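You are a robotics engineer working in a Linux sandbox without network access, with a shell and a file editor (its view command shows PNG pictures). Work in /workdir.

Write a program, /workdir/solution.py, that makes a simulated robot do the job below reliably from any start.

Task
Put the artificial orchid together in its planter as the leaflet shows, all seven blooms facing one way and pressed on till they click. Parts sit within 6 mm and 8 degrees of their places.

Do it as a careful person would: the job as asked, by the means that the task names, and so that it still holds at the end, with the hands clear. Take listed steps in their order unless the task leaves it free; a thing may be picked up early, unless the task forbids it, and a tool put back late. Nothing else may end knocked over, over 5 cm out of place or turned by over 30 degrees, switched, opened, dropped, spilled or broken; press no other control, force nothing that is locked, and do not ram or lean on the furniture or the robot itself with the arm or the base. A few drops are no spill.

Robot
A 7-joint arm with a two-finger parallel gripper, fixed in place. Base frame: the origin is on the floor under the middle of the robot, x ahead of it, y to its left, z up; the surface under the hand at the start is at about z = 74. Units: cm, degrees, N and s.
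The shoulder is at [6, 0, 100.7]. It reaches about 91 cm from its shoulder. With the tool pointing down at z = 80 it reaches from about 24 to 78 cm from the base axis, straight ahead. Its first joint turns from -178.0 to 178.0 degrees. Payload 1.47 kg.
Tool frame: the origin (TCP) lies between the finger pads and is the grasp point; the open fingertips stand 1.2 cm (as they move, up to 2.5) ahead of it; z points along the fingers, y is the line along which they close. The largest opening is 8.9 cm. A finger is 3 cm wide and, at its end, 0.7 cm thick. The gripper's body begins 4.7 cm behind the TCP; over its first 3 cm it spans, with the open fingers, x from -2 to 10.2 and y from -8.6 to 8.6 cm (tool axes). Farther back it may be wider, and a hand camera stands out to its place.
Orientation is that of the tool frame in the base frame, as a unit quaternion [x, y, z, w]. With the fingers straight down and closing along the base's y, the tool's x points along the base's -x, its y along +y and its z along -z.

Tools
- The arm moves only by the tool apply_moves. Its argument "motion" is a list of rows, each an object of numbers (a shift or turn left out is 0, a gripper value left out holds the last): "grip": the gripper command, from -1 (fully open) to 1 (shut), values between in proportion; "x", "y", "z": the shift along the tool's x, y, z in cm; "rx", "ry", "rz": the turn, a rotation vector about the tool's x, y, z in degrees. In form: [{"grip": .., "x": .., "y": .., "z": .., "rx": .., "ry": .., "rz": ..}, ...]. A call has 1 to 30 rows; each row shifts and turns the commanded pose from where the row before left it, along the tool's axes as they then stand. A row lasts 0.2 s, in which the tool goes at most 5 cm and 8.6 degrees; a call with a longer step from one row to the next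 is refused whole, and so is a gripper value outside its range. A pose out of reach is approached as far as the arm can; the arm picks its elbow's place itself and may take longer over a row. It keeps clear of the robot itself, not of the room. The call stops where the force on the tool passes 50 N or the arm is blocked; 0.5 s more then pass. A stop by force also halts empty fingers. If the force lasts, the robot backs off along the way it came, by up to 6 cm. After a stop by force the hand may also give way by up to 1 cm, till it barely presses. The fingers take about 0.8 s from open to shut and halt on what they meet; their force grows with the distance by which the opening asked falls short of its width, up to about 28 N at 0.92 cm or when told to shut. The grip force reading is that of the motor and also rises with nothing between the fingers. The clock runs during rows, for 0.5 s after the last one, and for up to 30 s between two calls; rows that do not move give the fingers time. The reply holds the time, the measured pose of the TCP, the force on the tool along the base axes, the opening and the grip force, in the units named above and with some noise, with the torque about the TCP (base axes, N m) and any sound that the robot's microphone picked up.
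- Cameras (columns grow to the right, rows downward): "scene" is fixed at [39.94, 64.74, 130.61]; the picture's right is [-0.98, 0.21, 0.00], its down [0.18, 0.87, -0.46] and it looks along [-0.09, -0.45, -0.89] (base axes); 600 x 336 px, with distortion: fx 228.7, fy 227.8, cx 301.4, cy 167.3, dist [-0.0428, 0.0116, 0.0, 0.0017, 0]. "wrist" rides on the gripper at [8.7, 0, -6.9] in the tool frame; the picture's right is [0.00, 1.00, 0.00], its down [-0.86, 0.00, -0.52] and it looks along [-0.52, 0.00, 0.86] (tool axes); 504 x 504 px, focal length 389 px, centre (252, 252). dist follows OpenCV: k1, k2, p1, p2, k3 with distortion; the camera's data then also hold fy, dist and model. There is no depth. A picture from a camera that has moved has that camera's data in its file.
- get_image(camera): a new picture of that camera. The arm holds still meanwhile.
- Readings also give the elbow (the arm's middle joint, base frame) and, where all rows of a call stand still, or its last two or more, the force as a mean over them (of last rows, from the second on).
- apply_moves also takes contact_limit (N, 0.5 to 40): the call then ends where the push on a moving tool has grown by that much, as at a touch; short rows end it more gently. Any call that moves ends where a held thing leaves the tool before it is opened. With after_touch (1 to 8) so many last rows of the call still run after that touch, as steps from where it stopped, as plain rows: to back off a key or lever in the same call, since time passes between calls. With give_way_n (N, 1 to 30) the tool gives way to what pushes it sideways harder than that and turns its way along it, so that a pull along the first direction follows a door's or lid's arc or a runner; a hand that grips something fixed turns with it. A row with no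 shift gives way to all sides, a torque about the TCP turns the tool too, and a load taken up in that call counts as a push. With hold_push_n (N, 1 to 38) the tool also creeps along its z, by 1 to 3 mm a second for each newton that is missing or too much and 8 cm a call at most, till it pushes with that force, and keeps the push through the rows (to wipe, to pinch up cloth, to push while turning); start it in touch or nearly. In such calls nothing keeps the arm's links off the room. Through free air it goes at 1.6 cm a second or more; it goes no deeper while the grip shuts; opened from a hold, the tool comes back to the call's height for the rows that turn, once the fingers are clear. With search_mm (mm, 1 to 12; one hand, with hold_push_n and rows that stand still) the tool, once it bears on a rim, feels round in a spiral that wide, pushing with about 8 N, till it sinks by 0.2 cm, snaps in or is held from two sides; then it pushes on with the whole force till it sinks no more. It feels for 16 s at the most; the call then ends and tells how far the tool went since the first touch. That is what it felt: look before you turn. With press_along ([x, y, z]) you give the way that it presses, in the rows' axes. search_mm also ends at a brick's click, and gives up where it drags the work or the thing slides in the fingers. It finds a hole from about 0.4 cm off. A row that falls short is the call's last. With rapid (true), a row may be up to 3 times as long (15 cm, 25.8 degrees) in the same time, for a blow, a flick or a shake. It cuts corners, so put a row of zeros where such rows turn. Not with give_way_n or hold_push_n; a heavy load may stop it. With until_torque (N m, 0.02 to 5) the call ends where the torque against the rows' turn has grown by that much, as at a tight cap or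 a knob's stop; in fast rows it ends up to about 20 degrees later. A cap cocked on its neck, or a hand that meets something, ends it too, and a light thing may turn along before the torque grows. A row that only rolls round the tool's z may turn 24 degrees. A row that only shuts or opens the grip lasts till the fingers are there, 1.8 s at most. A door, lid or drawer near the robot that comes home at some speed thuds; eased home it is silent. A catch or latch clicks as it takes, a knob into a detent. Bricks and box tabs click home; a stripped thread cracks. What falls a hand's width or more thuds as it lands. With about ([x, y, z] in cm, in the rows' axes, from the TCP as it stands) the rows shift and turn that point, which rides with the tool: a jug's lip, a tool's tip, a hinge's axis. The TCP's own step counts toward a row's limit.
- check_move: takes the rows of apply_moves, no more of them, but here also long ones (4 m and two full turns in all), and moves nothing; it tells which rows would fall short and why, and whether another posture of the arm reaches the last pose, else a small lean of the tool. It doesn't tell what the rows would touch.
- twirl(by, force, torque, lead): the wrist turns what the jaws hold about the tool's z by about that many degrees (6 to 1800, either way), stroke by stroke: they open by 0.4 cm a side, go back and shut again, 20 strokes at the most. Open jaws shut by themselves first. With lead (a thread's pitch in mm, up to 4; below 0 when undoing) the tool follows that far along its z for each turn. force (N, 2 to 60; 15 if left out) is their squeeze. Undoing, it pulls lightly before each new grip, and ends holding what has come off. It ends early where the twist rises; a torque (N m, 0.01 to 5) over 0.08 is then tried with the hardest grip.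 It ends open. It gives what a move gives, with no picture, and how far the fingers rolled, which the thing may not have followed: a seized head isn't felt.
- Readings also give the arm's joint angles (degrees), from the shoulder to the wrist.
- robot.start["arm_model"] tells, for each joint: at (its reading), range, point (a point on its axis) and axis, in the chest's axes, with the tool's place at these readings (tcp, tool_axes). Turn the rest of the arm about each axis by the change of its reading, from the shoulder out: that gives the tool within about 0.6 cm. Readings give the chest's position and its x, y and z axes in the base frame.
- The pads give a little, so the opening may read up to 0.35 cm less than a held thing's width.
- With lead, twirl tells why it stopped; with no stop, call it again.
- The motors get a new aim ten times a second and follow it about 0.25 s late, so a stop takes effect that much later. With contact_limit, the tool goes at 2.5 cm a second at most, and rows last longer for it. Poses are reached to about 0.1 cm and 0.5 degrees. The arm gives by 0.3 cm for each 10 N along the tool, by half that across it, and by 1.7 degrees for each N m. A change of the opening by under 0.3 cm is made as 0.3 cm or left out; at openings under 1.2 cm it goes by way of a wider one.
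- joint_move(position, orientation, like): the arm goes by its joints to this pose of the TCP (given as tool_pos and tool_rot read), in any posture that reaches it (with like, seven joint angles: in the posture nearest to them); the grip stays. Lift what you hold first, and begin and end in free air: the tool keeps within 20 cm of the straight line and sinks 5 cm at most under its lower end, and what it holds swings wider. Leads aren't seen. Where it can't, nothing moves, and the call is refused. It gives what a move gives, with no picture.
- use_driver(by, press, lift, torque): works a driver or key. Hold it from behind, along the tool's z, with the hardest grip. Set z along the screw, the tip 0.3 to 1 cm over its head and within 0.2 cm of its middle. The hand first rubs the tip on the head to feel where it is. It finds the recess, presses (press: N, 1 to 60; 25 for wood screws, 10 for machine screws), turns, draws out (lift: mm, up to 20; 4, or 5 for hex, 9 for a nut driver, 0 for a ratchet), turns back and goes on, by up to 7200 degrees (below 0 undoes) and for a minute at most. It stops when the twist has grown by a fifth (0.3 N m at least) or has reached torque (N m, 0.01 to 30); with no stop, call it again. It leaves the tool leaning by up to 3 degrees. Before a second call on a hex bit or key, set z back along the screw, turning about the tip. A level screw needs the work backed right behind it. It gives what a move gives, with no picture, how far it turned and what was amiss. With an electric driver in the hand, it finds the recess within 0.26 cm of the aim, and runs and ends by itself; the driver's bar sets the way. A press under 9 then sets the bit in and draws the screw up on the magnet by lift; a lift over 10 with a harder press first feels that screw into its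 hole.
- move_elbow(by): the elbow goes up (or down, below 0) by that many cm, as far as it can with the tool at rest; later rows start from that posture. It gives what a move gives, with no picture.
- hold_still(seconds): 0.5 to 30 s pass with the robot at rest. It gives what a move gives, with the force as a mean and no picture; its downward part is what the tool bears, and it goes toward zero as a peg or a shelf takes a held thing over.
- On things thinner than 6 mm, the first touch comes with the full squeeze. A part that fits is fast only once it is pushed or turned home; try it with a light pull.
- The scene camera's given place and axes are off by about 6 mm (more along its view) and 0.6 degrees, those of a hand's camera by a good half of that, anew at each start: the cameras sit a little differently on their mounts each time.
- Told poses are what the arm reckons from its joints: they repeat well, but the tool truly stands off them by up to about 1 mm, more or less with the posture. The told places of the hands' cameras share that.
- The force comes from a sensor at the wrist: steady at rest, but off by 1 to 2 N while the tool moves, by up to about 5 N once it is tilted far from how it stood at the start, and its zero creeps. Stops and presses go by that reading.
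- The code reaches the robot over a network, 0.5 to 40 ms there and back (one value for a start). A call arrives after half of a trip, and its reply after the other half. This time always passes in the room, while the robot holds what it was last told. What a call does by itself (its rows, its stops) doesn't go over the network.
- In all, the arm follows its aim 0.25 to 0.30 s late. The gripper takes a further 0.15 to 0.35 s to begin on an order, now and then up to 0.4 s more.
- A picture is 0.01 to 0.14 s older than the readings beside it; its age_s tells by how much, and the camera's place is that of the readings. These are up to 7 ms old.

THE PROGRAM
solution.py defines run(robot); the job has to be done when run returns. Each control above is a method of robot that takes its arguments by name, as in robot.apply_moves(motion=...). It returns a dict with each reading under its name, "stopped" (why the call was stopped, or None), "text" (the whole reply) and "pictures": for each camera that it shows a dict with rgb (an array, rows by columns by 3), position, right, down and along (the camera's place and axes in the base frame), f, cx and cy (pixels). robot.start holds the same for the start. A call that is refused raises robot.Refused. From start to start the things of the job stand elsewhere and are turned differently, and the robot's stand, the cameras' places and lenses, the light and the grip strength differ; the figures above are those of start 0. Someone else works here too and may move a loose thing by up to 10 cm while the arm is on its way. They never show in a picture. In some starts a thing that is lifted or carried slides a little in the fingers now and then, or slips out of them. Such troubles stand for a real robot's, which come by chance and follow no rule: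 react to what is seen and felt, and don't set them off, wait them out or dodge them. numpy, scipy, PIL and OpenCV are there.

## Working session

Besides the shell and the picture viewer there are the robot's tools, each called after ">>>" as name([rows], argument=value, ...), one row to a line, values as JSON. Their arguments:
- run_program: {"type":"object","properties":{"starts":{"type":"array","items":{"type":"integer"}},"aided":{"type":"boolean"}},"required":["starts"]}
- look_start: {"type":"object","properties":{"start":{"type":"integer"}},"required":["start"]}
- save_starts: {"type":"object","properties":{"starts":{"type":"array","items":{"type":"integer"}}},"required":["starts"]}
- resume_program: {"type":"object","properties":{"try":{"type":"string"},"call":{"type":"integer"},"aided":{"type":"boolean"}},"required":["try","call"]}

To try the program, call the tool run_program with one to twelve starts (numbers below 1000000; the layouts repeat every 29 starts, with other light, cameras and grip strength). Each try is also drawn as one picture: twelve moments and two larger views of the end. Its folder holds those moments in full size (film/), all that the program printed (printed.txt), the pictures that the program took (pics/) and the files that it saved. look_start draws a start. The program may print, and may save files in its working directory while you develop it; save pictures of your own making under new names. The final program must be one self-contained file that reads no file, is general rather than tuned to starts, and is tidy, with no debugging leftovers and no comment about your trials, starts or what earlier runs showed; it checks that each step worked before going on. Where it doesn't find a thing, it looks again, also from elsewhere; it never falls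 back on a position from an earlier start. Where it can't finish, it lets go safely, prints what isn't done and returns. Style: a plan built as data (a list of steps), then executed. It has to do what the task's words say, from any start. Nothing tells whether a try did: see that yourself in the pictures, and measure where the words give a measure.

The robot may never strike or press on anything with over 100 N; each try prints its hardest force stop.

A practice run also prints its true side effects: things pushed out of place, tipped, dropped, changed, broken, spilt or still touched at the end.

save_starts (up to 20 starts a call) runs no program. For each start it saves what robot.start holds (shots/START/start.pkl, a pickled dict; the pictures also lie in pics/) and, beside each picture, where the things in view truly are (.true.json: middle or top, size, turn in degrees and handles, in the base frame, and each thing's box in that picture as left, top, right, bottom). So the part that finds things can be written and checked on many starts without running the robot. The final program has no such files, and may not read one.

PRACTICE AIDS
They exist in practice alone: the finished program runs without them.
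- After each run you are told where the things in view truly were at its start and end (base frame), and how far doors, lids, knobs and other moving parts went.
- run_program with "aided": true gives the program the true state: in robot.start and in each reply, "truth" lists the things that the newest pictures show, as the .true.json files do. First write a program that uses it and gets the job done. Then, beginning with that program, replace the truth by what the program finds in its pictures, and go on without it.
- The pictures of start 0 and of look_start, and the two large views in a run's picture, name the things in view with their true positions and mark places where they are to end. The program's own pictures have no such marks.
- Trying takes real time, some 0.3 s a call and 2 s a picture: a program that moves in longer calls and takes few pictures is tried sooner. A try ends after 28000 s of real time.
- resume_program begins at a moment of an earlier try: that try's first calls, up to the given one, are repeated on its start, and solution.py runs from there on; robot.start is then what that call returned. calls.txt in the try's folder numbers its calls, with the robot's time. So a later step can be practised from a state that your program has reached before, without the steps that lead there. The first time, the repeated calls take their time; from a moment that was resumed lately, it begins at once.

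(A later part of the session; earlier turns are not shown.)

```bash
cd /workdir && cat prog/a_geometry.py prog/b_arm.py prog/c_shapes.py
```

```text
"""Puts the artificial orchid together in its planter. Lengths are in cm, angles in degrees, forces in N."""
import contextlib
import copy
import functools
import heapq
import itertools
import math
import re

import cv2
import numpy as np
from scipy import ndimage
from scipy.interpolate import CubicSpline
from scipy.spatial import ConvexHull, cKDTree
from scipy.spatial.transform import Rotation

X, Y, Z = np.eye(3)
TABLE = 74.0


class Trouble(Exception):
    """A step did not work out."""


# ---------------------------------------------------------------- geometry
def sin(degrees):
    return np.sin(np.radians(degrees))


def cos(degrees):
    return np.cos(np.radians(degrees))


def length(v):
    return np.linalg.norm(v, axis=-1)


def unit(v):
    v = np.asarray(v, float)
    return v / (length(v)[..., None] + 1e-12)


def dots(a, b):
    return np.einsum('...i,...i->...', a, b)


def angle(a, b):
    return np.degrees(np.arccos(np.clip(dots(unit(a), unit(b)), -1, 1)))


def pose(R, p):
    T = np.eye(4)
    T[:3, :3], T[:3, 3] = R, p
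    return T


def shift(*p):
    return pose(np.eye(3), p[0] if len(p) == 1 else p)


def turn(axis, degrees):
    return pose(Rotation.from_rotvec(unit(axis) * degrees, degrees=True).as_matrix(), 0)


def upright(x, y, z, yaw):
    return shift(x, y, z) @ turn(Z, yaw)


def frame(z, y, p):
    """The pose at p whose z axis is z and whose y axis is nearest to y."""
    z = unit(z)
    y = unit(y - np.dot(y, z) * z)
    return pose(np.column_stack([np.cross(y, z), y, z]), p)


def inverse(T):
    return pose(T[:3, :3].T, -T[:3, :3].T @ T[:3, 3])


def rigid(T):
    """The pose, cleared of rounding errors."""
    return pose(Rotation.from_matrix(T[:3, :3]).as_matrix(), T[:3, 3])


def nudge(v):
    """The pose given by a shift and a rotation vector."""
    return pose(Rotation.from_rotvec(v[3:6], degrees=True).as_matrix(), v[:3])


def offset(A, B):
    """Shift and rotation vector from pose A to pose B, in A's axes."""
    D = inverse(A) @ B
    return np.r_[D[:3, 3], Rotation.from_matrix(D[:3, :3]).as_rotvec(degrees=True)]


def apart(A, B):
    """Distance and angle between two poses."""
    v = offset(A, B)
    return length(v[:3]), length(v[3:])


def between(A, B, count):
    """Poses in equal steps from A, which is left out, to B."""
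    v = offset(A, B)
    return [A @ nudge(v * (i + 1) / count) for i in range(count)]


def apply(T, points):
    """Points carried by one pose or by each of an array of poses."""
    return points @ np.swapaxes(T[..., :3, :3], -1, -2) + (T[:3, 3] if T.ndim == 2 else T[..., None, :3, 3])


def yaw_of(T):
    return math.degrees(math.atan2(T[1, 0], T[0, 0]))


def grid(*axes):
    return np.array(list(itertools.product(*axes)), float)


def thin_out(points, cell):
    return points[np.unique(np.floor(points / cell), axis=0, return_index=True)[1]]


def spread_out(points, count):
    """So many of the points, as far from each other as can be."""
    chosen, gap = [], length(points - points.mean(0))
    for _ in range(min(count, len(points))):
        chosen.append(points[gap.argmax()])
        gap = np.minimum(gap if len(chosen) > 1 else np.inf, length(points - chosen[-1]))
    return np.array(chosen)


# ---------------------------------------------------------------- the arm and the hand
SHOULDER = np.array([6.0, 0.0, 100.7])
LINKS = [(0, 0, 0), (0, -90, 0), (0, 90, 29.3), (5.25, 90, 0), (7.75, 90, 34.25), (0, 90, 0), (7.6, -90, 24.7)]
LIMITS = np.array([[-175, 175], [-116, 118], [-175, 175], [-3, 181], [-175, 175], [-95, 178], [-175, 175.0]])
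ARM_BALLS = np.array([  # link, centre in its frame, radius
    (1, 0, 0, 7, 5.5), (1, 0, -8, 8, 4.5), (1, 0, -15, 7, 5), (1, 0, -15, 0, 5), (2, 0, 0, -8, 5), (2, 3, 0, -2, 5.8),
    (3, 0, 0, 0, 5.8), (3, 0, 0, 7, 5), (3, 7, -6, 7, 4.5), (3, 7.75, -12, 3, 5), (4, 0, 0, -17, 4.4),
    (4, 0, 0, -11, 4.4), (4, 0, 5, -6, 4.2), (4, 0, 5, 0, 4.5), (4, 0, 0, -5, 4.2), (5, 0, 0, 0, 4.5),
    (6, 0, 0, -26.5, 4.4), (6, 0, 0, -22, 4.4), (6, 0, 0, -18, 4.2)])
BASE_BALLS = np.array([(6, 0, z, 6) for z in (78, 85, 92, 100)], float)
OPEN = 8.8


def link_frames(q):
    """Frames (n, 7, 4, 4) of the seven links for joint angles (n, 7); the last is the tool's."""
    q = np.radians(np.atleast_2d(q))
    q[:, 3] = np.pi - q[:, 3]
    T = np.tile(shift(SHOULDER), (len(q), 1, 1))
    frames = []
    for i, (a, alpha, d) in enumerate(LINKS):
        ca, sa, c, s = cos(alpha), sin(alpha), np.cos(q[:, i]), np.sin(q[:, i])
        A = np.zeros_like(T)
        A[:, 0, 0], A[:, 0, 1], A[:, 0, 3] = c, -s, a
        A[:, 1, 0], A[:, 1, 1], A[:, 1, 2], A[:, 1, 3] = s * ca, c * ca, -sa, -sa * d
        A[:, 2, 0], A[:, 2, 1], A[:, 2, 2], A[:, 2, 3] = s * sa, c * sa, ca, ca * d
        A[:, 3, 3] = 1
        T = T @ A
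        frames.append(T)
    return np.stack(frames, 1)


def tool_at(q):
    return link_frames(q)[0, 6]


def jacobian(frames):
    """How the tool shifts (m) and turns (rad) with each joint (rad)."""
    axes = frames[:, :, :3, 2] * np.array([1, 1, 1, -1, 1, 1, 1])[:, None]
    arms = (frames[:, 6:, :3, 3] - frames[:, :, :3, 3]) / 100
    return np.concatenate([np.cross(axes, arms), axes], 2).transpose(0, 2, 1)


def follow(q, way, step=2.0):
    """Postures (steps, n, 7) that the arm passes from each of q as the tool shifts along the vector way."""
    count = max(1, math.ceil(length(way) / step))
    passed = [np.atleast_2d(q)]
    start = link_frames(q)[:, 6]
    for i in range(1, count + 1):
        q = passed[-1]
        for _ in range(2):
            frames = link_frames(q)
            J, T = jacobian(frames), frames[:, 6]
            twist = np.cross(T[:, :3, :3], start[:, :3, :3], axis=1).sum(2) / 2
            miss = np.c_[(start[:, :3, 3] + way * i / count - T[:, :3, 3]) / 100, twist]
            Jt = J.transpose(0, 2, 1)
            q = q + np.degrees(Jt @ np.linalg.solve(J @ Jt + 1e-5 * np.eye(6), miss[..., None]))[..., 0]
        passed.append(q)
    return np.array(passed)


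def postures(T, step=6.0):
    """All joint angles within the limits that put the tool at T, with the last joint on a grid."""
    q7 = np.radians(np.arange(-171, 171.1, step))
    x6 = np.outer(np.cos(q7), T[:3, 0]) - np.outer(np.sin(q7), T[:3, 1])
    z6 = np.cross(x6, T[:3, 2])
    reach = T[:3, 3] - 24.7 * T[:3, 2] - 7.6 * x6 - SHOULDER
    upper, fore = math.hypot(29.3, 5.25), math.hypot(34.25, 7.75)
    cos_elbow = (upper ** 2 + fore ** 2 - length(reach) ** 2) / (2 * upper * fore)
    q4 = np.arccos(np.clip(cos_elbow, -1, 1)) - math.atan2(5.25, 29.3) - math.atan2(7.75, 34.25)
    # In the arm's plane (out, up) the wrist lies towards w, and the forearm's axis points along f.
    f = np.stack([np.sin(q4), -np.cos(q4)], 1)
    w = unit(np.array([5.25, 29.3]) + 34.25 * f + 7.75 * np.stack([np.cos(q4), np.sin(q4)], 1))
    f_along, f_across = dots(f, w), f[:, 0] * w[:, 1] - f[:, 1] * w[:, 0]
    u = unit(reach)
    side = z6 - dots(z6, u)[:, None] * u
    # The plane swivels about u till the forearm's axis is square to the sixth joint's.
    cos_swivel = -f_along * dots(z6, u) / (f_across * length(side) + 1e-12)
    ok = (np.abs(cos_elbow) < 1) & (np.abs(cos_swivel) <= 1)
    q7, x6, z6, q4, w, u, side, cos_swivel, f_along, f_across = (
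        a[ok] for a in (q7, x6, z6, q4, w, u, unit(side), cos_swivel, f_along, f_across))
    found = []
    for sign in (1, -1):
        v = cos_swivel[:, None] * side + sign * np.sqrt(1 - cos_swivel ** 2)[:, None] * np.cross(u, side)
        x3, z3 = w[:, :1] * u + w[:, 1:] * v, w[:, 1:] * u - w[:, :1] * v
        z5 = f_along[:, None] * u + f_across[:, None] * v
        x4 = np.cos(q4)[:, None] * x3 + np.sin(q4)[:, None] * z3
        x5 = np.cross(z5, z6)
        q5 = np.arctan2(dots(np.cross(x4, x5), z5), dots(x4, x5))
        q6 = np.arctan2(dots(np.cross(x5, x6), z6), dots(x5, x6))
        for flip in (1, -1):
            q1 = np.arctan2(flip * z3[:, 1], flip * z3[:, 0])
            q2 = flip * np.arccos(np.clip(z3[:, 2], -1, 1))
            x2 = np.stack([np.cos(q1) * np.cos(q2), np.sin(q1) * np.cos(q2), -np.sin(q2)], 1)
            q3 = np.arctan2(dots(np.cross(x2, x3), z3), dots(x2, x3))
            found.append(np.degrees(np.stack([q1, q2, q3, np.pi - q4, q5, q6, q7], 1)))
    q = np.concatenate(found)
    return q[limit_room(q) > 0]


def stretch(tools):
    """The least distance from shoulder to wrist for each of the tool poses."""
    way = tools[:, :3, 3] - 24.7 * tools[:, :3, 2] - SHOULDER
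    return np.hypot(dots(way, tools[:, :3, 2]), length(np.cross(way, tools[:, :3, 2])) - 7.6)


def limit_room(q):
    return np.minimum(q - LIMITS[:, 0], LIMITS[:, 1] - q).min(-1)


def awkwardness(q):
    """A cost for postures that are twisted, have a low elbow, or are near a joint's limit or a singularity."""
    frames = link_frames(q)
    ease = np.linalg.svd(jacobian(frames) * np.array([1, 1, 1, .3, .3, .3])[:, None], compute_uv=False)[:, -1]
    twist = np.maximum(0, np.abs(np.atleast_2d(q)[:, [2, 4]]) - (50, 80)).sum(1)
    return (4 * np.maximum(0, 124 - frames[:, 3, 2, 3]) + 4 * np.maximum(0, 20 - limit_room(q))
            + 3000 * np.maximum(0, 0.05 - ease) + twist)


def fingertip(width):
    """How far the fingertips stand ahead of the TCP."""
    return math.sqrt(5.5 ** 2 - (width / 2 - 0.9) ** 2) - 2.99


@functools.lru_cache(None)
def hand_balls(width, fine=False):
    """Balls (x, y, z, radius) that fill the hand, in the tool frame."""
    if fine:
        finger = [grid(np.linspace(-1.15, 1.15, 6), [0.35], np.linspace(-3.65, -0.35, 8), [0.35]),
                  grid(np.linspace(-1.35, 1.35, 7), [0.15, 0.55], [-0.15], [0.15]),
                  grid([-0.45, 0.45], [1.0], np.linspace(-3.7, -1.45, 4), [0.52])]
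    else:
        finger = [grid([-0.8, 0.8], [0.5], [-0.7, -2.0, -3.2], [1.05])]
    finger += [grid([-0.65, 0.65], [0.95], [-4.6], [0.98]), grid([-0.6, 0.6], [2.0], [-5.8], [1.2]),
               grid([-0.7, 0.7], [2.7], [-7.4], [1.4]), [(0, 0.6, -6.2, 1)]]
    finger = np.concatenate(finger) + (0, width / 2, fingertip(width), 0)
    body = [grid([0], [-3, 0, 3], [-7], [2.6]), grid([0], [-1.8, 1.8], [-10.5], [3.7]),
            [(0, 0, -14, 4.4), (-4, 0, -9.6, 2.3), (-4, 0, -11, 2.3)],
            [(9.2, 0, -8.2, 2.3), (7, 0, -9.9, 1.4), (5, 0, -11.4, 1.4)]]
    return np.concatenate([finger, finger * (1, -1, 1, 1)] + body)


# ---------------------------------------------------------------- the things
class Block:
    """A thing made of boxes, each a pose and half sizes, with marks: edges where it shows light against dark."""

    def __init__(self, *boxes, marks=(), coloured=()):
        self.boxes, self.coloured = [(T, np.array(half, float)) for T, half in boxes], coloured
        self.marks = np.concatenate(marks) if marks else None
        self.pieces = [apply(T, grid([-1, 1], [-1, 1], [-1, 1]) * half) for T, half in self.boxes]
        self.middle, self.hull = self.pieces[0].mean(0), np.concatenate(self.pieces)

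    def distance(self, points):
        least = np.full(len(points), np.inf)
        for T, half in self.boxes:
            out = np.abs((points - T[:3, 3]) @ T[:3, :3]) - half
            least = np.minimum(least, length(np.maximum(out, 0)) + np.minimum(out.max(1), 0))
        return least

    def crosses(self, eye, points):
        """Which of the lines from the eye to the points pass through the thing."""
        crossed = np.zeros(len(points), bool)
        for T, half in self.boxes:
            origin, way = (eye - T[:3, 3]) @ T[:3, :3], (points - eye) @ T[:3, :3] + 1e-9
            a, b = (-half - origin) / way, (half - origin) / way
            enter, leave = np.minimum(a, b).max(1), np.maximum(a, b).min(1)
            crossed |= (enter < leave) & (leave > 0) & (enter < 1 - 0.1 / length(way))
        return crossed

    def skin(self):
        return skin_of(self.pieces, 0.5)


class Part:
    """A thing made of convex pieces, each an array of corners, listed by colour with the main colour first."""

    def __init__(self, **coloured):
        self.coloured, self.colour = coloured, next(iter(coloured))
        self.pieces = sum(coloured.values(), [])
        self.skin = skin_of(self.pieces, 0.2)
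        self.tree = cKDTree(self.skin)
        self.low, self.high = self.skin.min(0), self.skin.max(0)
        self.middle = self.skin.mean(0)
        self.hull = self.skin[ConvexHull(self.skin).vertices]
        self.spots = {colour: spread_out(skin_of(pieces, 0.4), 48) for colour, pieces in coloured.items()}

    def gaps(self):
        """The distance to the skin on a grid round the part."""
        axes = [np.arange(a - 6, b + 6.3, 0.3) for a, b in zip(self.low, self.high)]
        return self.tree.query(np.stack(np.meshgrid(*axes, indexing='ij'), -1), eps=0.2)[0]

    def distance(self, points):
        least = length(np.maximum(0, np.maximum(self.low - points, points - self.high)))
        near = least < 6
        least[near] = ndimage.map_coordinates(self.gaps, (points[near] - self.low + 6).T / 0.3, order=1)
        near = least < 0.6
        least[near] = self.tree.query(points[near])[0]
        return least


def skin_of(pieces, cell):
    """Points spread over the surfaces of convex pieces."""
    points = []
    for piece in pieces:
        for corners in piece[ConvexHull(piece, qhull_options='QJ').simplices]:
            n = math.ceil(length(corners - np.roll(corners, 1, 0)).max() / cell * 1.3)
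            a, b = np.triu_indices(n + 1)
            points.append(np.c_[a, b - a, n - b] / n @ corners)
    return thin_out(np.concatenate(points), cell)


def resting_up(shape, about):
    """The direction in a part's frame, near the given one, that points up when it lies on the table."""
    faces = ConvexHull(shape.hull - shape.middle).equations
    return -faces[np.argmax(faces[:, 3] - np.maximum(0, angle(-faces[:, :3], about) - 35)), :3]


def slab(half_x, half_y, height):
    """A box that hangs below its frame."""
    return shift(0, 0, -height / 2), (half_x, half_y, height / 2)


def border(half_x, half_y, T=np.eye(4), count=12, light_inside=True):
    """Marks round a rectangle: for each a point, a second along the edge and a third on the dark side."""
    out = 1 if light_inside else -1
    marks = []
    for side in (1, -1):
        for across, along, a, b in ((X, Y, half_x, half_y), (Y, X, half_y, half_x)):
            spots = np.linspace(-1, 1, max(4, round(count * b / max(a, b))) + 2)[1:-1]
            marks += [side * a * across + spot * b * along + 0.05 * np.array([0 * X, along, out * side * across])
                      for spot in spots]
    return apply(T, np.array(marks))


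def lathe(profile, at=(0, 0, 0), sides=16):
    """A round piece from its radii and heights."""
    around = np.arange(sides) * 360 / sides
    return np.concatenate([np.c_[r * cos(around), r * sin(around), np.full(sides, z)] for r, z in profile]) + at


def rod(a, b, radius):
    size = length(b - a)
    ends = [(0.7 * radius, -0.7 * radius), (radius, 0), (radius, size), (0.7 * radius, size + 0.7 * radius)]
    return apply(frame(b - a, Y, a), lathe(ends, sides=10))


PEG = 2.27
COLLAR = 0.67


def plug():
    """The square peg and the round collar of a leaf or spike. The frame's origin is the collar's foot."""
    return [grid([-0.4, 0.4], [-0.4, 0.4], [0, -PEG]), lathe([(COLLAR, 0), (COLLAR, 2.02), (0.5, 2.7)])]


def leaf(rib, widths, fold):
    """A leaf arching towards +x, from the control points of its midrib and its half widths."""
    def curve(u):
        k = np.arange(5)
        return np.array([1, 4, 6, 4, 1]) * u[:, None] ** k * (1 - u[:, None]) ** (4 - k) @ np.insert(rib, 1, 0, 1)
    u = np.linspace(0, 1, 15)
    normal = np.cross(unit(curve(u + 1e-4) - curve(u - 1e-4)), Y)
    half = CubicSpline([0, .1, .25, .45, .65, .8, .92, 1], widths)(u)
    section = [(0, 0, 0.09), (0.5, 0.12, 0.1), (1, fold, 0.115)]
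    part = Part(green=plug() + [
        np.array([curve(u)[j] + side * half[j] * out * Y + (half[j] * rise + face * thick) * normal[j]
                  for j in (i, i + 1) for out, rise, thick in section for face in (1, -1)])
        for i in range(len(u) - 1) for side in (1, -1)])
    part.rib, part.normals, part.halves, part.fold = curve(u), normal, half, fold
    return part


PIN_FOOT, PIN_TOP = 0.89, 1.78


def spike(stems, pins):
    """A flower spike arching towards +x. The first stem ends in the bud; pins stand on the given nodes."""
    stems = [np.insert(np.array(stem, float), 1, 0, 1) for stem in stems]
    nodes = np.insert(np.array(pins, float), 1, 0, 1)
    pieces = plug() + [rod(a, b, 0.28) for stem in stems for a, b in zip(stem, stem[1:])]
    pieces.append(lathe([(0.66 * cos(a), 0.68 * sin(a)) for a in range(-75, 76, 30)], stems[0][-1], 10))
    for node in nodes:
        pieces += [lathe([(0.3, 0.1), (0.4, 0.45), (0.445, PIN_FOOT)], node, 12),
                   lathe([(0.19, PIN_FOOT), (0.19, PIN_TOP - 0.15), (0.1, PIN_TOP)], node, 10)]
    part = Part(green=pieces)
    part.stem, part.seats = stems[0], nodes + PIN_FOOT * Z
    return part


CAP = 0.7
PETALS = np.array([1.0, 0, 1.2])


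def bloom():
    """A bloom facing +x. The frame's origin is the foot of its cap."""
    u = np.array([0, .15, .3, .45, .6, .75, .85, .93, 1])
    petals = []
    for lean, size, width, peak, blunt, depth, slope in [
            (0, 2.417, 0.838, 1.442, 0.755, 0.786, 0.109), (79.5, 2.426, 1.248, 1.351, 0.661, 0.841, 0.12),
            (143.2, 2.477, 0.725, 1.57, 0.742, 0.823, 0.094), (180, 1.3, 0.44, 1.2, 0.6, 0.95, 0.42)]:
        half = width * np.sin(np.pi * (0.985 * u + 0.005) ** peak) ** blunt
        flat = np.array([(depth + slope * r + face, side * h, r)
                         for r, h in zip(u * size, half) for side in (1, -1) for face in (0.025, -0.025)])
        petals += [apply(shift(1.2 * Z) @ turn(X, a), flat) for a in {lean % 360, -lean % 360}]
    return Part(pink=petals, green=[lathe([(CAP, 0), (CAP, 1.75), (0.65, 1.86), (0.44, 2.0)], sides=24)])


SOCKETS = {'long leaf': [upright(6.6, 0, 0, 0), upright(-6.6, 0, 0, 180)],
           'short leaf': [upright(0, 1.4, 0, 90), upright(0, -1.4, 0, -90)],
           'spike': [upright(3, 0, 0, 0), upright(-3, 0, 0, 180)]}
LEAF_HOLES = [upright(x, -1.95, 0, 90) for x in (-11.1, -3.7, 3.7, 11.1)]
POSTS = [upright(x, y, 1.87, -90) for x, y in [(-6.8, -3), (0, -3), (6.8, -3), (-10.2, 3.8), (-3.4, 3.8), (3.4, 3.8),
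                                               (10.2, 3.8)]]
RACKS = {'leaf rack': [(kind, T) for T in LEAF_HOLES for kind in ('long leaf', 'short leaf')],
         'spike rack': [('short spike', upright(10, -2.8, 0, 180)), ('tall spike', upright(-4, 2.8, 0, 0))],
         'bloom rack': [('bloom', T) for T in POSTS]}
HEIGHTS = {'planter': 7, 'moss': 4, 'leaf rack': 3, 'spike rack': 3, 'bloom rack': 1.2, 'leaflet': 0}
MOSS_HEIGHT = 1.43
RIM = border(10, 4.4, shift(0, 0, -MOSS_HEIGHT), 24)
BOARD = turn(Y, 30) @ shift(0, 0, 15) @ turn(Y, 90)

SHAPES = {
    'long leaf': leaf([(0.231, 2.4), (1.048, 4.186), (4.674, 6.966), (10.505, 5.053), (12.467, 3.566)],
                      [0.704, 1.161, 1.83, 2.414, 2.367, 1.796, 1.01, 0.194], 0.347),
    'short leaf': leaf([(0.17, 2.4), (0.559, 4.18), (3.363, 7.141), (7.201, 5.014), (8.455, 3.617)],
                       [0.611, 0.962, 1.546, 2.036, 1.986, 1.49, 0.83, 0.204], 0.325),
    'short spike': spike([[(0, 2.5), (0, 9.65), (1, 11.63), (3, 12.64), (8.3, 12.65), (13.5, 10.94), (15.78, 9.5)]],
                         [(3, 12.64), (8.3, 12.65), (13.5, 10.94)]),
    'tall spike': spike([[(0, 2.5), (0, 16.65), (0.4, 18.87), (1.4, 20.27), (6.7, 20.47), (11.9, 18.16), (14.17, 16.41)],
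                         [(0, 15.5), (-2.04, 17.46), (-4, 18.16)]],
                        [(-4, 18.16), (1.4, 20.27), (6.7, 20.47), (11.9, 18.16)]),
    'bloom': bloom(),
    'moss': Block(slab(8.5, 2.8, 4), coloured=['green'], marks=[
        border(half, half, T, 4, half > 0.5) for half in (0.712, 0.386) for T in sum(SOCKETS.values(), [])]),
    'planter': Block(slab(10, 4.4, 7), marks=[border(10, 4.4, count=24), border(8.58, 2.88, np.eye(4), 24, False)]),
    'leaf rack': Block(slab(13.5, 4.5, 3), marks=[border(13.5, 4.5, count=24)]
                       + [border(0.445, 0.445, T, 4, False) for T in LEAF_HOLES]),
    'spike rack': Block(slab(12, 4.5, 3), marks=[border(12, 4.5, count=24)]),
    'bloom rack': Block(slab(13, 5.4, 1.2), marks=[border(13, 5.4, count=24)]),
    'leaflet': Block((BOARD @ shift(0, 0, 0.3), (15.2, 21.1, 0.3)), (shift(12, 0, 4), (7.5, 21.1, 4)),
                     coloured=['green', 'pink'], marks=[border(15, 21, BOARD, 30)]),
    'room': Block((shift(0, 0, TABLE - 50), (200, 200, 50)), (shift(-10.2, 17.1, 120), (3, 3, 50)),
                  (shift(-10.2, 17.1, 150), (12, 12, 9))),
}


def finger_boxes(width):
    """The fingers as the hand's camera sees them."""
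    tip, half = fingertip(width), width / 2
    return Block(*[box for side in (1, -1) for box in (
        (shift(0, side * (half + 0.45), tip - 1.9), (1.62, 0.5, 2.02)),
        (shift(0, side * (half + 1.0), tip - 2.6), (1.2, 0.7, 1.7)),
        (shift(0, side * (half + 2.1), tip - 6), (1.8, 2.2, 2.4)))])


class Thing:
    def __init__(self, kind, T, shape=None):
        self.kind, self.shape, self.T = kind, shape or SHAPES[kind], T
        self.seat, self.score, self.examined, self.failures = None, 0, False, 0
        self.missed = []  # the grasps that have failed on it

    @property
    def sort(self):
        return self.kind.split()[-1]

    @property
    def base(self):
        return self.seat and self.seat.base

    @property
    def place(self):
        return self.T[:3, 3]

    @property
    def marks(self):
        """A block's marks. The moss in the planter also has those of the planter's rim."""
        return np.r_[self.shape.marks, RIM] if self.kind == 'moss' and self.seat else self.shape.marks

    def at(self, T):
        """A copy at another pose."""
        moved = copy.copy(self)
        moved.T = T
        return moved

    def away(self, T):
        """By how much its farthest point would move if it took pose T."""
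        return length(apply(T, self.shape.hull) - apply(self.T, self.shape.hull)).max()

    def distance(self, points):
        return self.shape.distance(self.local(points))

    def local(self, points):
        return (points - self.T[:3, 3]) @ self.T[:3, :3]

    @property
    def middle(self):
        return apply(self.T, self.shape.middle)

    @property
    def nominal(self):
        """The pose that it would have if it stood quite true on its seat or on the table."""
        if isinstance(self.shape, Part):
            return self.seat.T if self.seat else self.T
        z = self.base.nominal[2, 3] + self.seat.local[2, 3] if self.seat else TABLE + HEIGHTS[self.kind]
        return upright(*self.place[:2], z, yaw_of(self.T))

    @property
    def sits_true(self):
        distance, twist = apart(self.T, self.nominal)
        return distance < 0.6 and twist < 9


class Seat:
    """A place for a part on another thing."""

    def __init__(self, base, local):
        self.base, self.local = base, local

    @property
    def T(self):
        return self.base.T @ self.local
```

```bash
cd /workdir && cat prog/d1_planning.py prog/d2_grasps.py
```

```text
# ---------------------------------------------------------------- keeping clear
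FAR = 6.0


def ball_room(things, centres, radii):
    """The least gap, up to FAR, between the things and each set of balls; centres is (sets, balls, 3)."""
    least = np.full(len(centres), FAR)
    middles = centres.mean(1)
    sizes = (length(centres - middles[:, None]) + radii).max(1, initial=0)
    for thing in things:
        near = thing.distance(middles) - sizes < least
        gaps = thing.distance(centres[near].reshape(-1, 3)).reshape(-1, len(radii)) - radii
        least[near] = np.minimum(least[near], gaps.min(1))
    return least


def hand_room(things, tools, width):
    """The least gap between the things and the hand at each of the tool poses."""
    balls = np.r_[hand_balls(round(width, 1), True), ARM_BALLS[-3:, 1:]]
    finger = balls[:, 3] < 0.6
    return np.minimum(*(ball_room(things, apply(tools, group[:, :3]), group[:, 3])
                        for group in (balls[finger], balls[~finger])))


def arm_centres(frames):
    links = frames[:, ARM_BALLS[:, 0].astype(int)]
    return np.einsum('nkij,kj->nki', links[..., :3, :3], ARM_BALLS[:, 1:4]) + links[..., :3, 3]


class Space:
    """The free space for the arm with the hand at one opening, perhaps holding a part."""

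    def __init__(self, things, width, load=None):
        self.things, self.hand = list(things), hand_balls(round(width, 1))
        if load is not None:
            self.hand = np.r_[self.hand, np.insert(thin_out(load, 1.0), 3, 0.5, 1)]

    def arm_room(self, q):
        """The least gap between the arm's links and the things, or the robot itself."""
        frames = link_frames(q)
        arm, radii = arm_centres(frames), ARM_BALLS[:, 4]
        hand = apply(frames[:, 6], self.hand[:, :3])
        base = np.broadcast_to(BASE_BALLS[:, :3], (len(arm), len(BASE_BALLS), 3))
        inner, inner_radii = np.concatenate([base, arm[:, :12]], 1), np.r_[BASE_BALLS[:, 3], radii[:12]]
        to_hand = length(hand[:, :, None] - inner[:, None]) - self.hand[:, 3:] - inner_radii
        to_wrist = length(arm[:, 11:, None] - inner[:, None, :9]) - radii[11:, None] - inner_radii[:9]
        own = np.minimum(to_hand.min((1, 2)), to_wrist.min((1, 2)))
        return np.minimum(ball_room(self.things, arm[:, :-3], radii[:-3]), np.where(own < 1, own - 1, 99))

    def tool_room(self, tools):
        balls = np.r_[self.hand, ARM_BALLS[-3:, 1:]]
        return ball_room(self.things, apply(np.asarray(tools), balls[:, :3]), balls[:, 3])

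    def room(self, q):
        return np.minimum(self.arm_room(q), self.tool_room(link_frames(q)[:, 6]))

    def stances(self, T, near, ways=(), keep=6, step=6.0, travel_weight=1.0):
        """The best clear postures for tool pose T, with costs; the tool can go on by each shift in ways."""
        q = postures(T, step)
        if len(q):
            q = q[limit_room(q) > 4]
        if not len(q):
            return q, np.zeros(0)
        cost = awkwardness(q) + travel_weight * travel(q, near)
        order = np.argsort(cost)[:40]
        q, cost = q[order], cost[order]
        ok = self.arm_room(q) > 1.5
        end = q
        for way in ways:
            passed = follow(end, way)
            end = passed[-1]
            ok &= (limit_room(passed).min(0) > 4) & (self.arm_room(end) > 1.0)
            ok &= np.abs(np.diff(passed, axis=0)).max((0, 2)) < 12
            cost = cost + awkwardness(end)
        order = np.flatnonzero(ok)[np.argsort(cost[ok])][:keep]
        return q[order], cost[order]

    def route(self, start, goal, gap):
        """Postures that lead from start to goal in straight joint moves, or None.

        They keep the gap to all things, except near the ends, from where the room has to grow.
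        """
        ends = np.array([start, goal])
        end_tools, end_room = link_frames(ends)[:, 6], self.room(ends)
        steepest, corners = angle(end_tools[:, :3, 2], -Z).max() + 35, np.array([3 * X, -3 * X, 3 * Y, -3 * Y])

        def clear(a, b):
            q = a + np.linspace(0, 1, 2 + int(np.abs(b - a).sum() / 4))[:, None] * (b - a)
            tools = link_frames(q)[:, 6]
            away = length(apply(tools, corners)[:, None] - apply(end_tools, corners)).max(-1)
            need = np.minimum(gap, (np.minimum(0.2 * gap * end_room, end_room - 0.1) + 0.04 * gap * away).min(1))
            return angle(tools[:, :3, 2], -Z).max() < steepest and all(
                (self.room(q[part]) >= need[part]).all() for part in (np.s_[::5], np.s_[:]))

        if clear(start, goal):
            return [goal]
        stops = np.array([stop for q, T in zip(ends, end_tools)
                          for way in (Z, unit(Z - T[:3, 2]), -T[:3, 2], unit(Z + unit((SHOULDER - T[:3, 3]) * (1, 1, 0))))
                          for stop in follow(q, 32 * way, 4)[[1, 2, 4, 6, 8], 0]])
        random, nodes, verdicts = np.random.default_rng(0), ends, {}
        for spread in (0, 15, 25, 50, 80):
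            mix, (a, b) = random.random((100, 1)), stops[random.integers(len(stops), size=(2, 100))]
            extra = a * mix + b * (1 - mix) + random.normal(0, spread, a.shape) if spread else stops
            extra = extra[(limit_room(extra) > 4) & (angle(link_frames(extra)[:, 6, :3, 2], -Z) < steepest)]
            extra = extra[self.room(extra) > 0.8 * gap]
            nodes = np.r_[nodes, extra[np.argsort(awkwardness(extra))][:24 if spread else 40]]
            path = lazy_search(nodes, clear, verdicts)
            if path:
                return path
        return None


def travel(a, b):
    """A cost for going from one posture to another."""
    change = np.abs(np.asarray(a) - b)
    return 0.7 * change.max(-1) + 0.1 * change.sum(-1)


def lazy_search(nodes, clear, verdicts, patience=200):
    """The cheapest chain from node 0 to node 1; links are tested only when they are about to be used."""
    cost = travel(nodes[:, None], nodes[None]) + 25
    queue, done, tests = [(0, 0, [0])], set(), 0
    while queue and tests < patience:
        _, spent, chain = heapq.heappop(queue)
        here = chain[-1]
        if here in done:
            continue
        if len(chain) > 1:
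            link = tuple(sorted(chain[-2:]))
            if link not in verdicts:
                verdicts[link] = clear(*nodes[list(link)])
                tests += 1
            if not verdicts[link]:
                continue
        if here == 1:
            return list(nodes[chain[1:]])
        done.add(here)
        for i in set(range(len(nodes))) - done:
            total = spent + cost[here, i]
            heapq.heappush(queue, (total + (cost[i, 1] if i != 1 else 0), total, chain + [i]))
    return None


# ---------------------------------------------------------------- grasps
class Grasps:
    """Tool poses in a part's frame, with the part's width there, the opening to come with, and a cost for each.

    A hand that comes askew by so many degrees rocks the part into line as it shuts.
    """

    def __init__(self, name, shape, width, play, options, askew=0):
        self.name, self.width, self.opening = name, width, width + play
        pads = shift(0, 0, fingertip(width) - 0.9)
        self.skew = pads @ turn(X, askew) @ inverse(pads)
        poses, costs = (np.array(a) for a in zip(*options))
        poses, costs = np.concatenate([poses, poses @ turn(Z, 180)]), np.tile(costs, 2) + 3 * abs(askew)
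        own = [Thing('own', np.eye(4), shape)]
        room = np.min([hand_room(own, backed(poses @ self.skew, back), self.opening) for back in (0, 1, 2.5)], 0)
        ok = (room > 0.18) & (hand_room(own, poses, width + 0.3) > 0.03)
        self.poses, self.costs = poses[ok], (costs + tightness(room, 0.4))[ok]


def tightness(room, ample=0.9):
    return 60 * np.maximum(0, ample - room)


def pinch(point, approach, closing, width, across, depth):
    """The tool pose that has the point between the pads, so far off their middle and so far behind their tips."""
    return frame(approach, closing, point) @ shift(-across, 0, depth - fingertip(width))


def pad_contact(G, points, width):
    """Which of the points lie between the pads."""
    x, _, z = apply(inverse(G), points).T
    return (np.abs(x) < 1.3) & (z < fingertip(width) - 0.25) & (z > fingertip(width) - 3.2)


def round_grasps(low, high, width, azimuths, elevations, enough):
    """Grasps across a stretch of the z axis; they cost more the less of it lies between the pads."""
    axis, options = np.outer(np.arange(low + 0.05, high, 0.1), Z), []
    for azimuth, elevation in grid(azimuths, elevations):
        turned = turn(Z, azimuth) @ turn(Y, -elevation)
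        for across, depth in grid(np.arange(-1.5, 1.6, 0.5), (0.1, 0.5, 1.1)):
            G = pinch(axis.mean(0), -turned[:3, 0], turned[:3, 1], width, across, depth)
            contact = 0.1 * pad_contact(G, axis, width).sum()
            if contact > enough / 2 and pad_contact(G @ shift(0, 0, -0.15), axis, width).sum() > 3:
                options.append((G, 40 * max(0, 1 - contact / enough)))
    return options


def leaf_grasps(shape):
    widest = shape.halves.argmax()
    edges = shape.rib[widest] + shape.fold * shape.halves[widest] * shape.normals[widest]
    width = 2 * shape.halves[widest]
    by_edges = [(pinch(edges, turn(Y, lean)[:3, :3] @ -Z, Y, width, across, depth),
                 0.15 * abs(lean) + 10 * abs(across) + 10 * abs(depth - 1.1))
                for lean, across, depth in grid(range(-180, 180, 15), (-0.5, 0, 0.5), (0.6, 1.1))]
    by_faces = []
    for i, side, lean in itertools.product(range(3, 13), (1, -1), range(-75, 76, 15)):
        out = unit(side * Y + shape.fold * shape.normals[i])
        normal = np.cross(out, np.cross(shape.normals[i], out))
        middle = shape.rib[i] + 0.5 * shape.halves[i] * out - 0.15 * normal
        by_faces.append((pinch(middle, turn(normal, lean)[:3, :3] @ -out, normal, 0.9, 0, 0.4 * shape.halves[i]),
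                         70 + 0.6 * abs(lean) + 2 * max(0, abs(lean) - 45) + 30 * max(0, i - 10)))
    by_collar = round_grasps(0, 2, 2 * COLLAR, range(0, 360, 15), range(-60, 76, 15), 1.6)
    by_peg = round_grasps(-PEG, -0.2, 0.8, range(0, 360, 90), range(-90, 31, 15), 1.6)
    return [Grasps('edges', shape, width, 1.6, by_edges), Grasps('faces', shape, 0.9, 1.3, by_faces),
            Grasps('collar', shape, 2 * COLLAR, 1.0, [(G, cost + 70) for G, cost in by_collar]),
            Grasps('peg', shape, 0.8, 1.2, [(G, cost + 90) for G, cost in by_peg]),
            *(Grasps('faces', shape, 0.9, 2.4, by_faces, askew) for askew in (20, -20, 36, -36))]


def spike_grasps(shape):
    top = shape.stem[1, 2]
    line = np.concatenate([np.linspace(a, b, round(10 * length(b - a))) for a, b in zip(shape.stem, shape.stem[1:])])
    by_bend = []
    for lean, across, drop in grid(range(-90, 31, 15), np.arange(-1.2, 1.3, 0.4), np.arange(-2, 3, 0.5)):
        G = pinch((top - drop) * Z, turn(Y, lean)[:3, :3] @ -Z, Y, 0.56, across, 0.5)
        held = line[pad_contact(G, line, 0.56)]
        if len(held) > 15:
            by_bend.append((G, 0.2 * abs(lean) + max(0, 35 - len(held)) + 3 * abs(drop - 0.5)))
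    by_stem = [(G, cost + 60) for z in (4.5, 7.5) for G, cost in
               round_grasps(z - 1.5, z + 1.5, 0.56, range(0, 360, 30), range(-45, 61, 15), 2.6)]
    return [Grasps('bend', shape, 0.56, 1.6, by_bend), Grasps('stem', shape, 0.56, 1.2, by_stem)]


def bloom_grasps(shape):
    by_cap = []
    for lean, across, depth in grid(range(-90, 16, 15), np.arange(-1, 1.1, 0.2), (0.3, 0.6, 0.9)):
        G = pinch(1.1 * Z, turn(Y, lean)[:3, :3] @ -Z, Y, 2 * CAP, across, depth)
        contact = 0.1 * pad_contact(G, np.outer(np.arange(0.05, 1.75, 0.1), Z), 2 * CAP).sum()
        if contact > 0.7:
            by_cap.append((G, 0.6 * abs(lean) + 25 * max(0, 1.1 - contact) + 10 * abs(across)))
    by_petals, petals = [], np.concatenate(shape.coloured['pink']) - PETALS
    for roll in (0, 38, -38, 70, -70, 90):
        closing = turn(X, roll)[:3, :3] @ Y
        along = petals @ closing
        tips = [PETALS + petals[side * along > (side * along).max() - 0.1] for side in (1, -1)]
        middle = PETALS + closing * (along.max() + along.min()) / 2
        for lean, across, depth in grid(range(-105, 106, 15), np.arange(-1, 1.1, 0.5), (0.4, 0.7, 1.0, 1.4, 1.9)):
            G = pinch(middle, turn(closing, lean)[:3, :3] @ -X, closing, 4.7, across, depth)
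            if all(pad_contact(G, tip, 4.7).any() for tip in tips):
                by_petals.append((G, 100 + 15 * abs(across) + 40 * max(0, 1.2 - depth)))
    return [Grasps('cap', shape, 2 * CAP, 1.3, by_cap), Grasps('petals', shape, 4.7, 1.3, by_petals)]


def moss_grasps(shape):
    options = [(pinch((x, 0, 0), turn(Y, lean)[:3, :3] @ -Z, Y, 5.6, 0, 1.2), 12 * abs(x) + abs(lean))
               for x, lean in grid(range(-4, 5), (0, -15, 15))]
    return [Grasps('sides', shape, 5.6, play, options) for play in (1.8, 0.9)]


@functools.lru_cache(None)
def grasps_of(kind):
    makers = {'leaf': leaf_grasps, 'spike': spike_grasps, 'bloom': bloom_grasps, 'moss': moss_grasps}
    return makers[kind.split()[-1]](SHAPES[kind])


STANDOFF = {'moss': 5.0, 'leaf': 4.5, 'spike': 4.5, 'bloom': 3.0}


def raised(T, height):
    return shift(0, 0, height) @ T


def backed(T, distance):
    return T @ shift(0, 0, -distance)


def clearance_costs(things, tools, opening, standoff):
    """Costs for having the hand at each of the tool poses, and for leaving them upwards or backwards."""
    lean = angle(tools[:, :3, 2], -Z)
    room = np.where((lean < 97) & (stretch(tools) < 64.6), FAR, 0)
    for move, share in [(backed, 0)] + list(itertools.product((backed, raised), (0.3, 0.6, 1))):
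        ok = room > 0.15
        room[ok] = np.minimum(room[ok], hand_room(things, move(tools[ok], share * standoff), opening))
    return np.where(room > 0.15, tightness(room) + 0.2 * lean + 0.6 * np.maximum(0, lean - 60), np.inf)


def lift_room(part, others):
    """The least gap between the other things and a part that is raised to its standoff."""
    points = apply(part.T, thin_out(part.shape.skin, 0.6))
    heights = np.arange(0, STANDOFF[part.sort] + 0.6, 0.5)[:, None, None]
    return ball_room([t for t in others if t.kind != 'room'], points + heights * Z, np.zeros(len(points))).min()


def blindness(shape, poses, width):
    """Costs for grasps from which the camera has a poor view of an upright part and its foot."""
    cameras, foot = poses @ MOUNT, shape.hull[:, 2].min() * Z
    eyes = cameras[:, :3, 3]
    lines = eyes[:, None] - (eyes - 4 * unit(eyes))[:, None] * np.linspace(0, 1, 30)[:, None]
    behind_part = shape.distance(lines.reshape(-1, 3)).reshape(len(eyes), 30).min(1) < 0.25
    in_hand = apply(np.linalg.inv(poses), np.r_[[foot], spread_out(shape.skin, 24)])
    seen = apply(inverse(MOUNT), in_hand)
    shown = (np.abs(seen[..., :2]).max(-1) < 0.6 * seen[..., 2]) & (seen[..., 2] > 6)
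    shown &= ~finger_boxes(width).crosses(MOUNT[:3, 3], in_hand.reshape(-1, 3)).reshape(shown.shape)
    return (30 * behind_part + 150 * ~shown[:, 0] + 400 * np.maximum(0, 0.55 - shown.mean(1))
            + 3 * np.maximum(0, angle(foot - eyes, -Z) - 50) + 2 * np.maximum(0, angle(seen[:, 0], Z) - 22))


def pick_ways(tool, standoff):
    """Where the tool waits before a pick, and its shifts from there."""
    return backed(tool, standoff), [standoff * tool[:3, 2], standoff * Z]


def place_ways(tool, standoff):
    return raised(tool, standoff), [-standoff * Z, -standoff * tool[:3, 2]]


class Transfer:
    """A way to take a part and set it on a seat."""

    def __init__(self, part, family, grasp, seat, cost):
        self.part, self.family, self.seat, self.cost = part, family, seat, cost
        self.planned = self.grasp = grasp
        self.attempts, self.blind = 0, False  # blind: the camera does not see the foot of the spike that is held


def cheapest(transfers):
    return min(filter(None, transfers), key=lambda transfer: transfer.cost, default=None)


def plan_transfer(part, seats, others, near, held=None):
    """The best way to take the part to one of the seats, or None. held is the transfer under way, if any."""
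    standoff, space, known, best = STANDOFF[part.sort], Space(others, 4), {}, None

    def reach_cost(tool, ways):
        key = (ways, tuple((tool[:3, :3] * 10).round().flat), tuple((tool[:3, 3] / 1.5).round()))
        if key not in known:
            start, shifts = ways(tool, standoff)
            known[key] = 0.5 * min(space.stances(start, near, shifts, travel_weight=0.1)[1], default=np.inf)
        return known[key]

    for family in [held.family] if held else grasps_of(part.kind):
        if not seats or (seats[0].base.sort == 'spike' and family.name != 'cap'):
            continue
        poses, costs = held.grasp[None] if held else family.poses, np.zeros(1)
        if not held:
            if best and best.cost < family.costs.min() + 60:
                continue
            costs = family.costs + clearance_costs(others, part.T @ poses @ family.skew, family.opening, standoff)
            for missed in part.missed:
                costs = costs + 100 * (np.abs(poses - missed)[:, :3, :3].max((1, 2)) < 0.2)
            poses, costs = poses[np.isfinite(costs)], costs[np.isfinite(costs)]
        if not len(poses):
            continue
        if seats[0].base.kind != 'room':
            costs = costs + blindness(part.shape, poses, family.width)
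        options, budget = [], len(known) + 250
        for seat in seats:
            total = costs + clearance_costs(others, seat.T @ poses, family.opening, standoff)
            options += [Transfer(part, family, poses[i], seat, total[i]) for i in np.flatnonzero(np.isfinite(total))]
        for option in sorted(options, key=lambda option: option.cost):
            if (best and option.cost > best.cost - 10) or len(known) > budget:
                break
            option.cost += 0 if held else reach_cost(part.T @ option.grasp @ family.skew, pick_ways)
            if np.isfinite(option.cost):
                option.cost += reach_cost(option.seat.T @ option.grasp, place_ways)
            if option.cost < (best.cost if best else np.inf):
                best, budget = option, min(budget, len(known) + 40)
    return best
```

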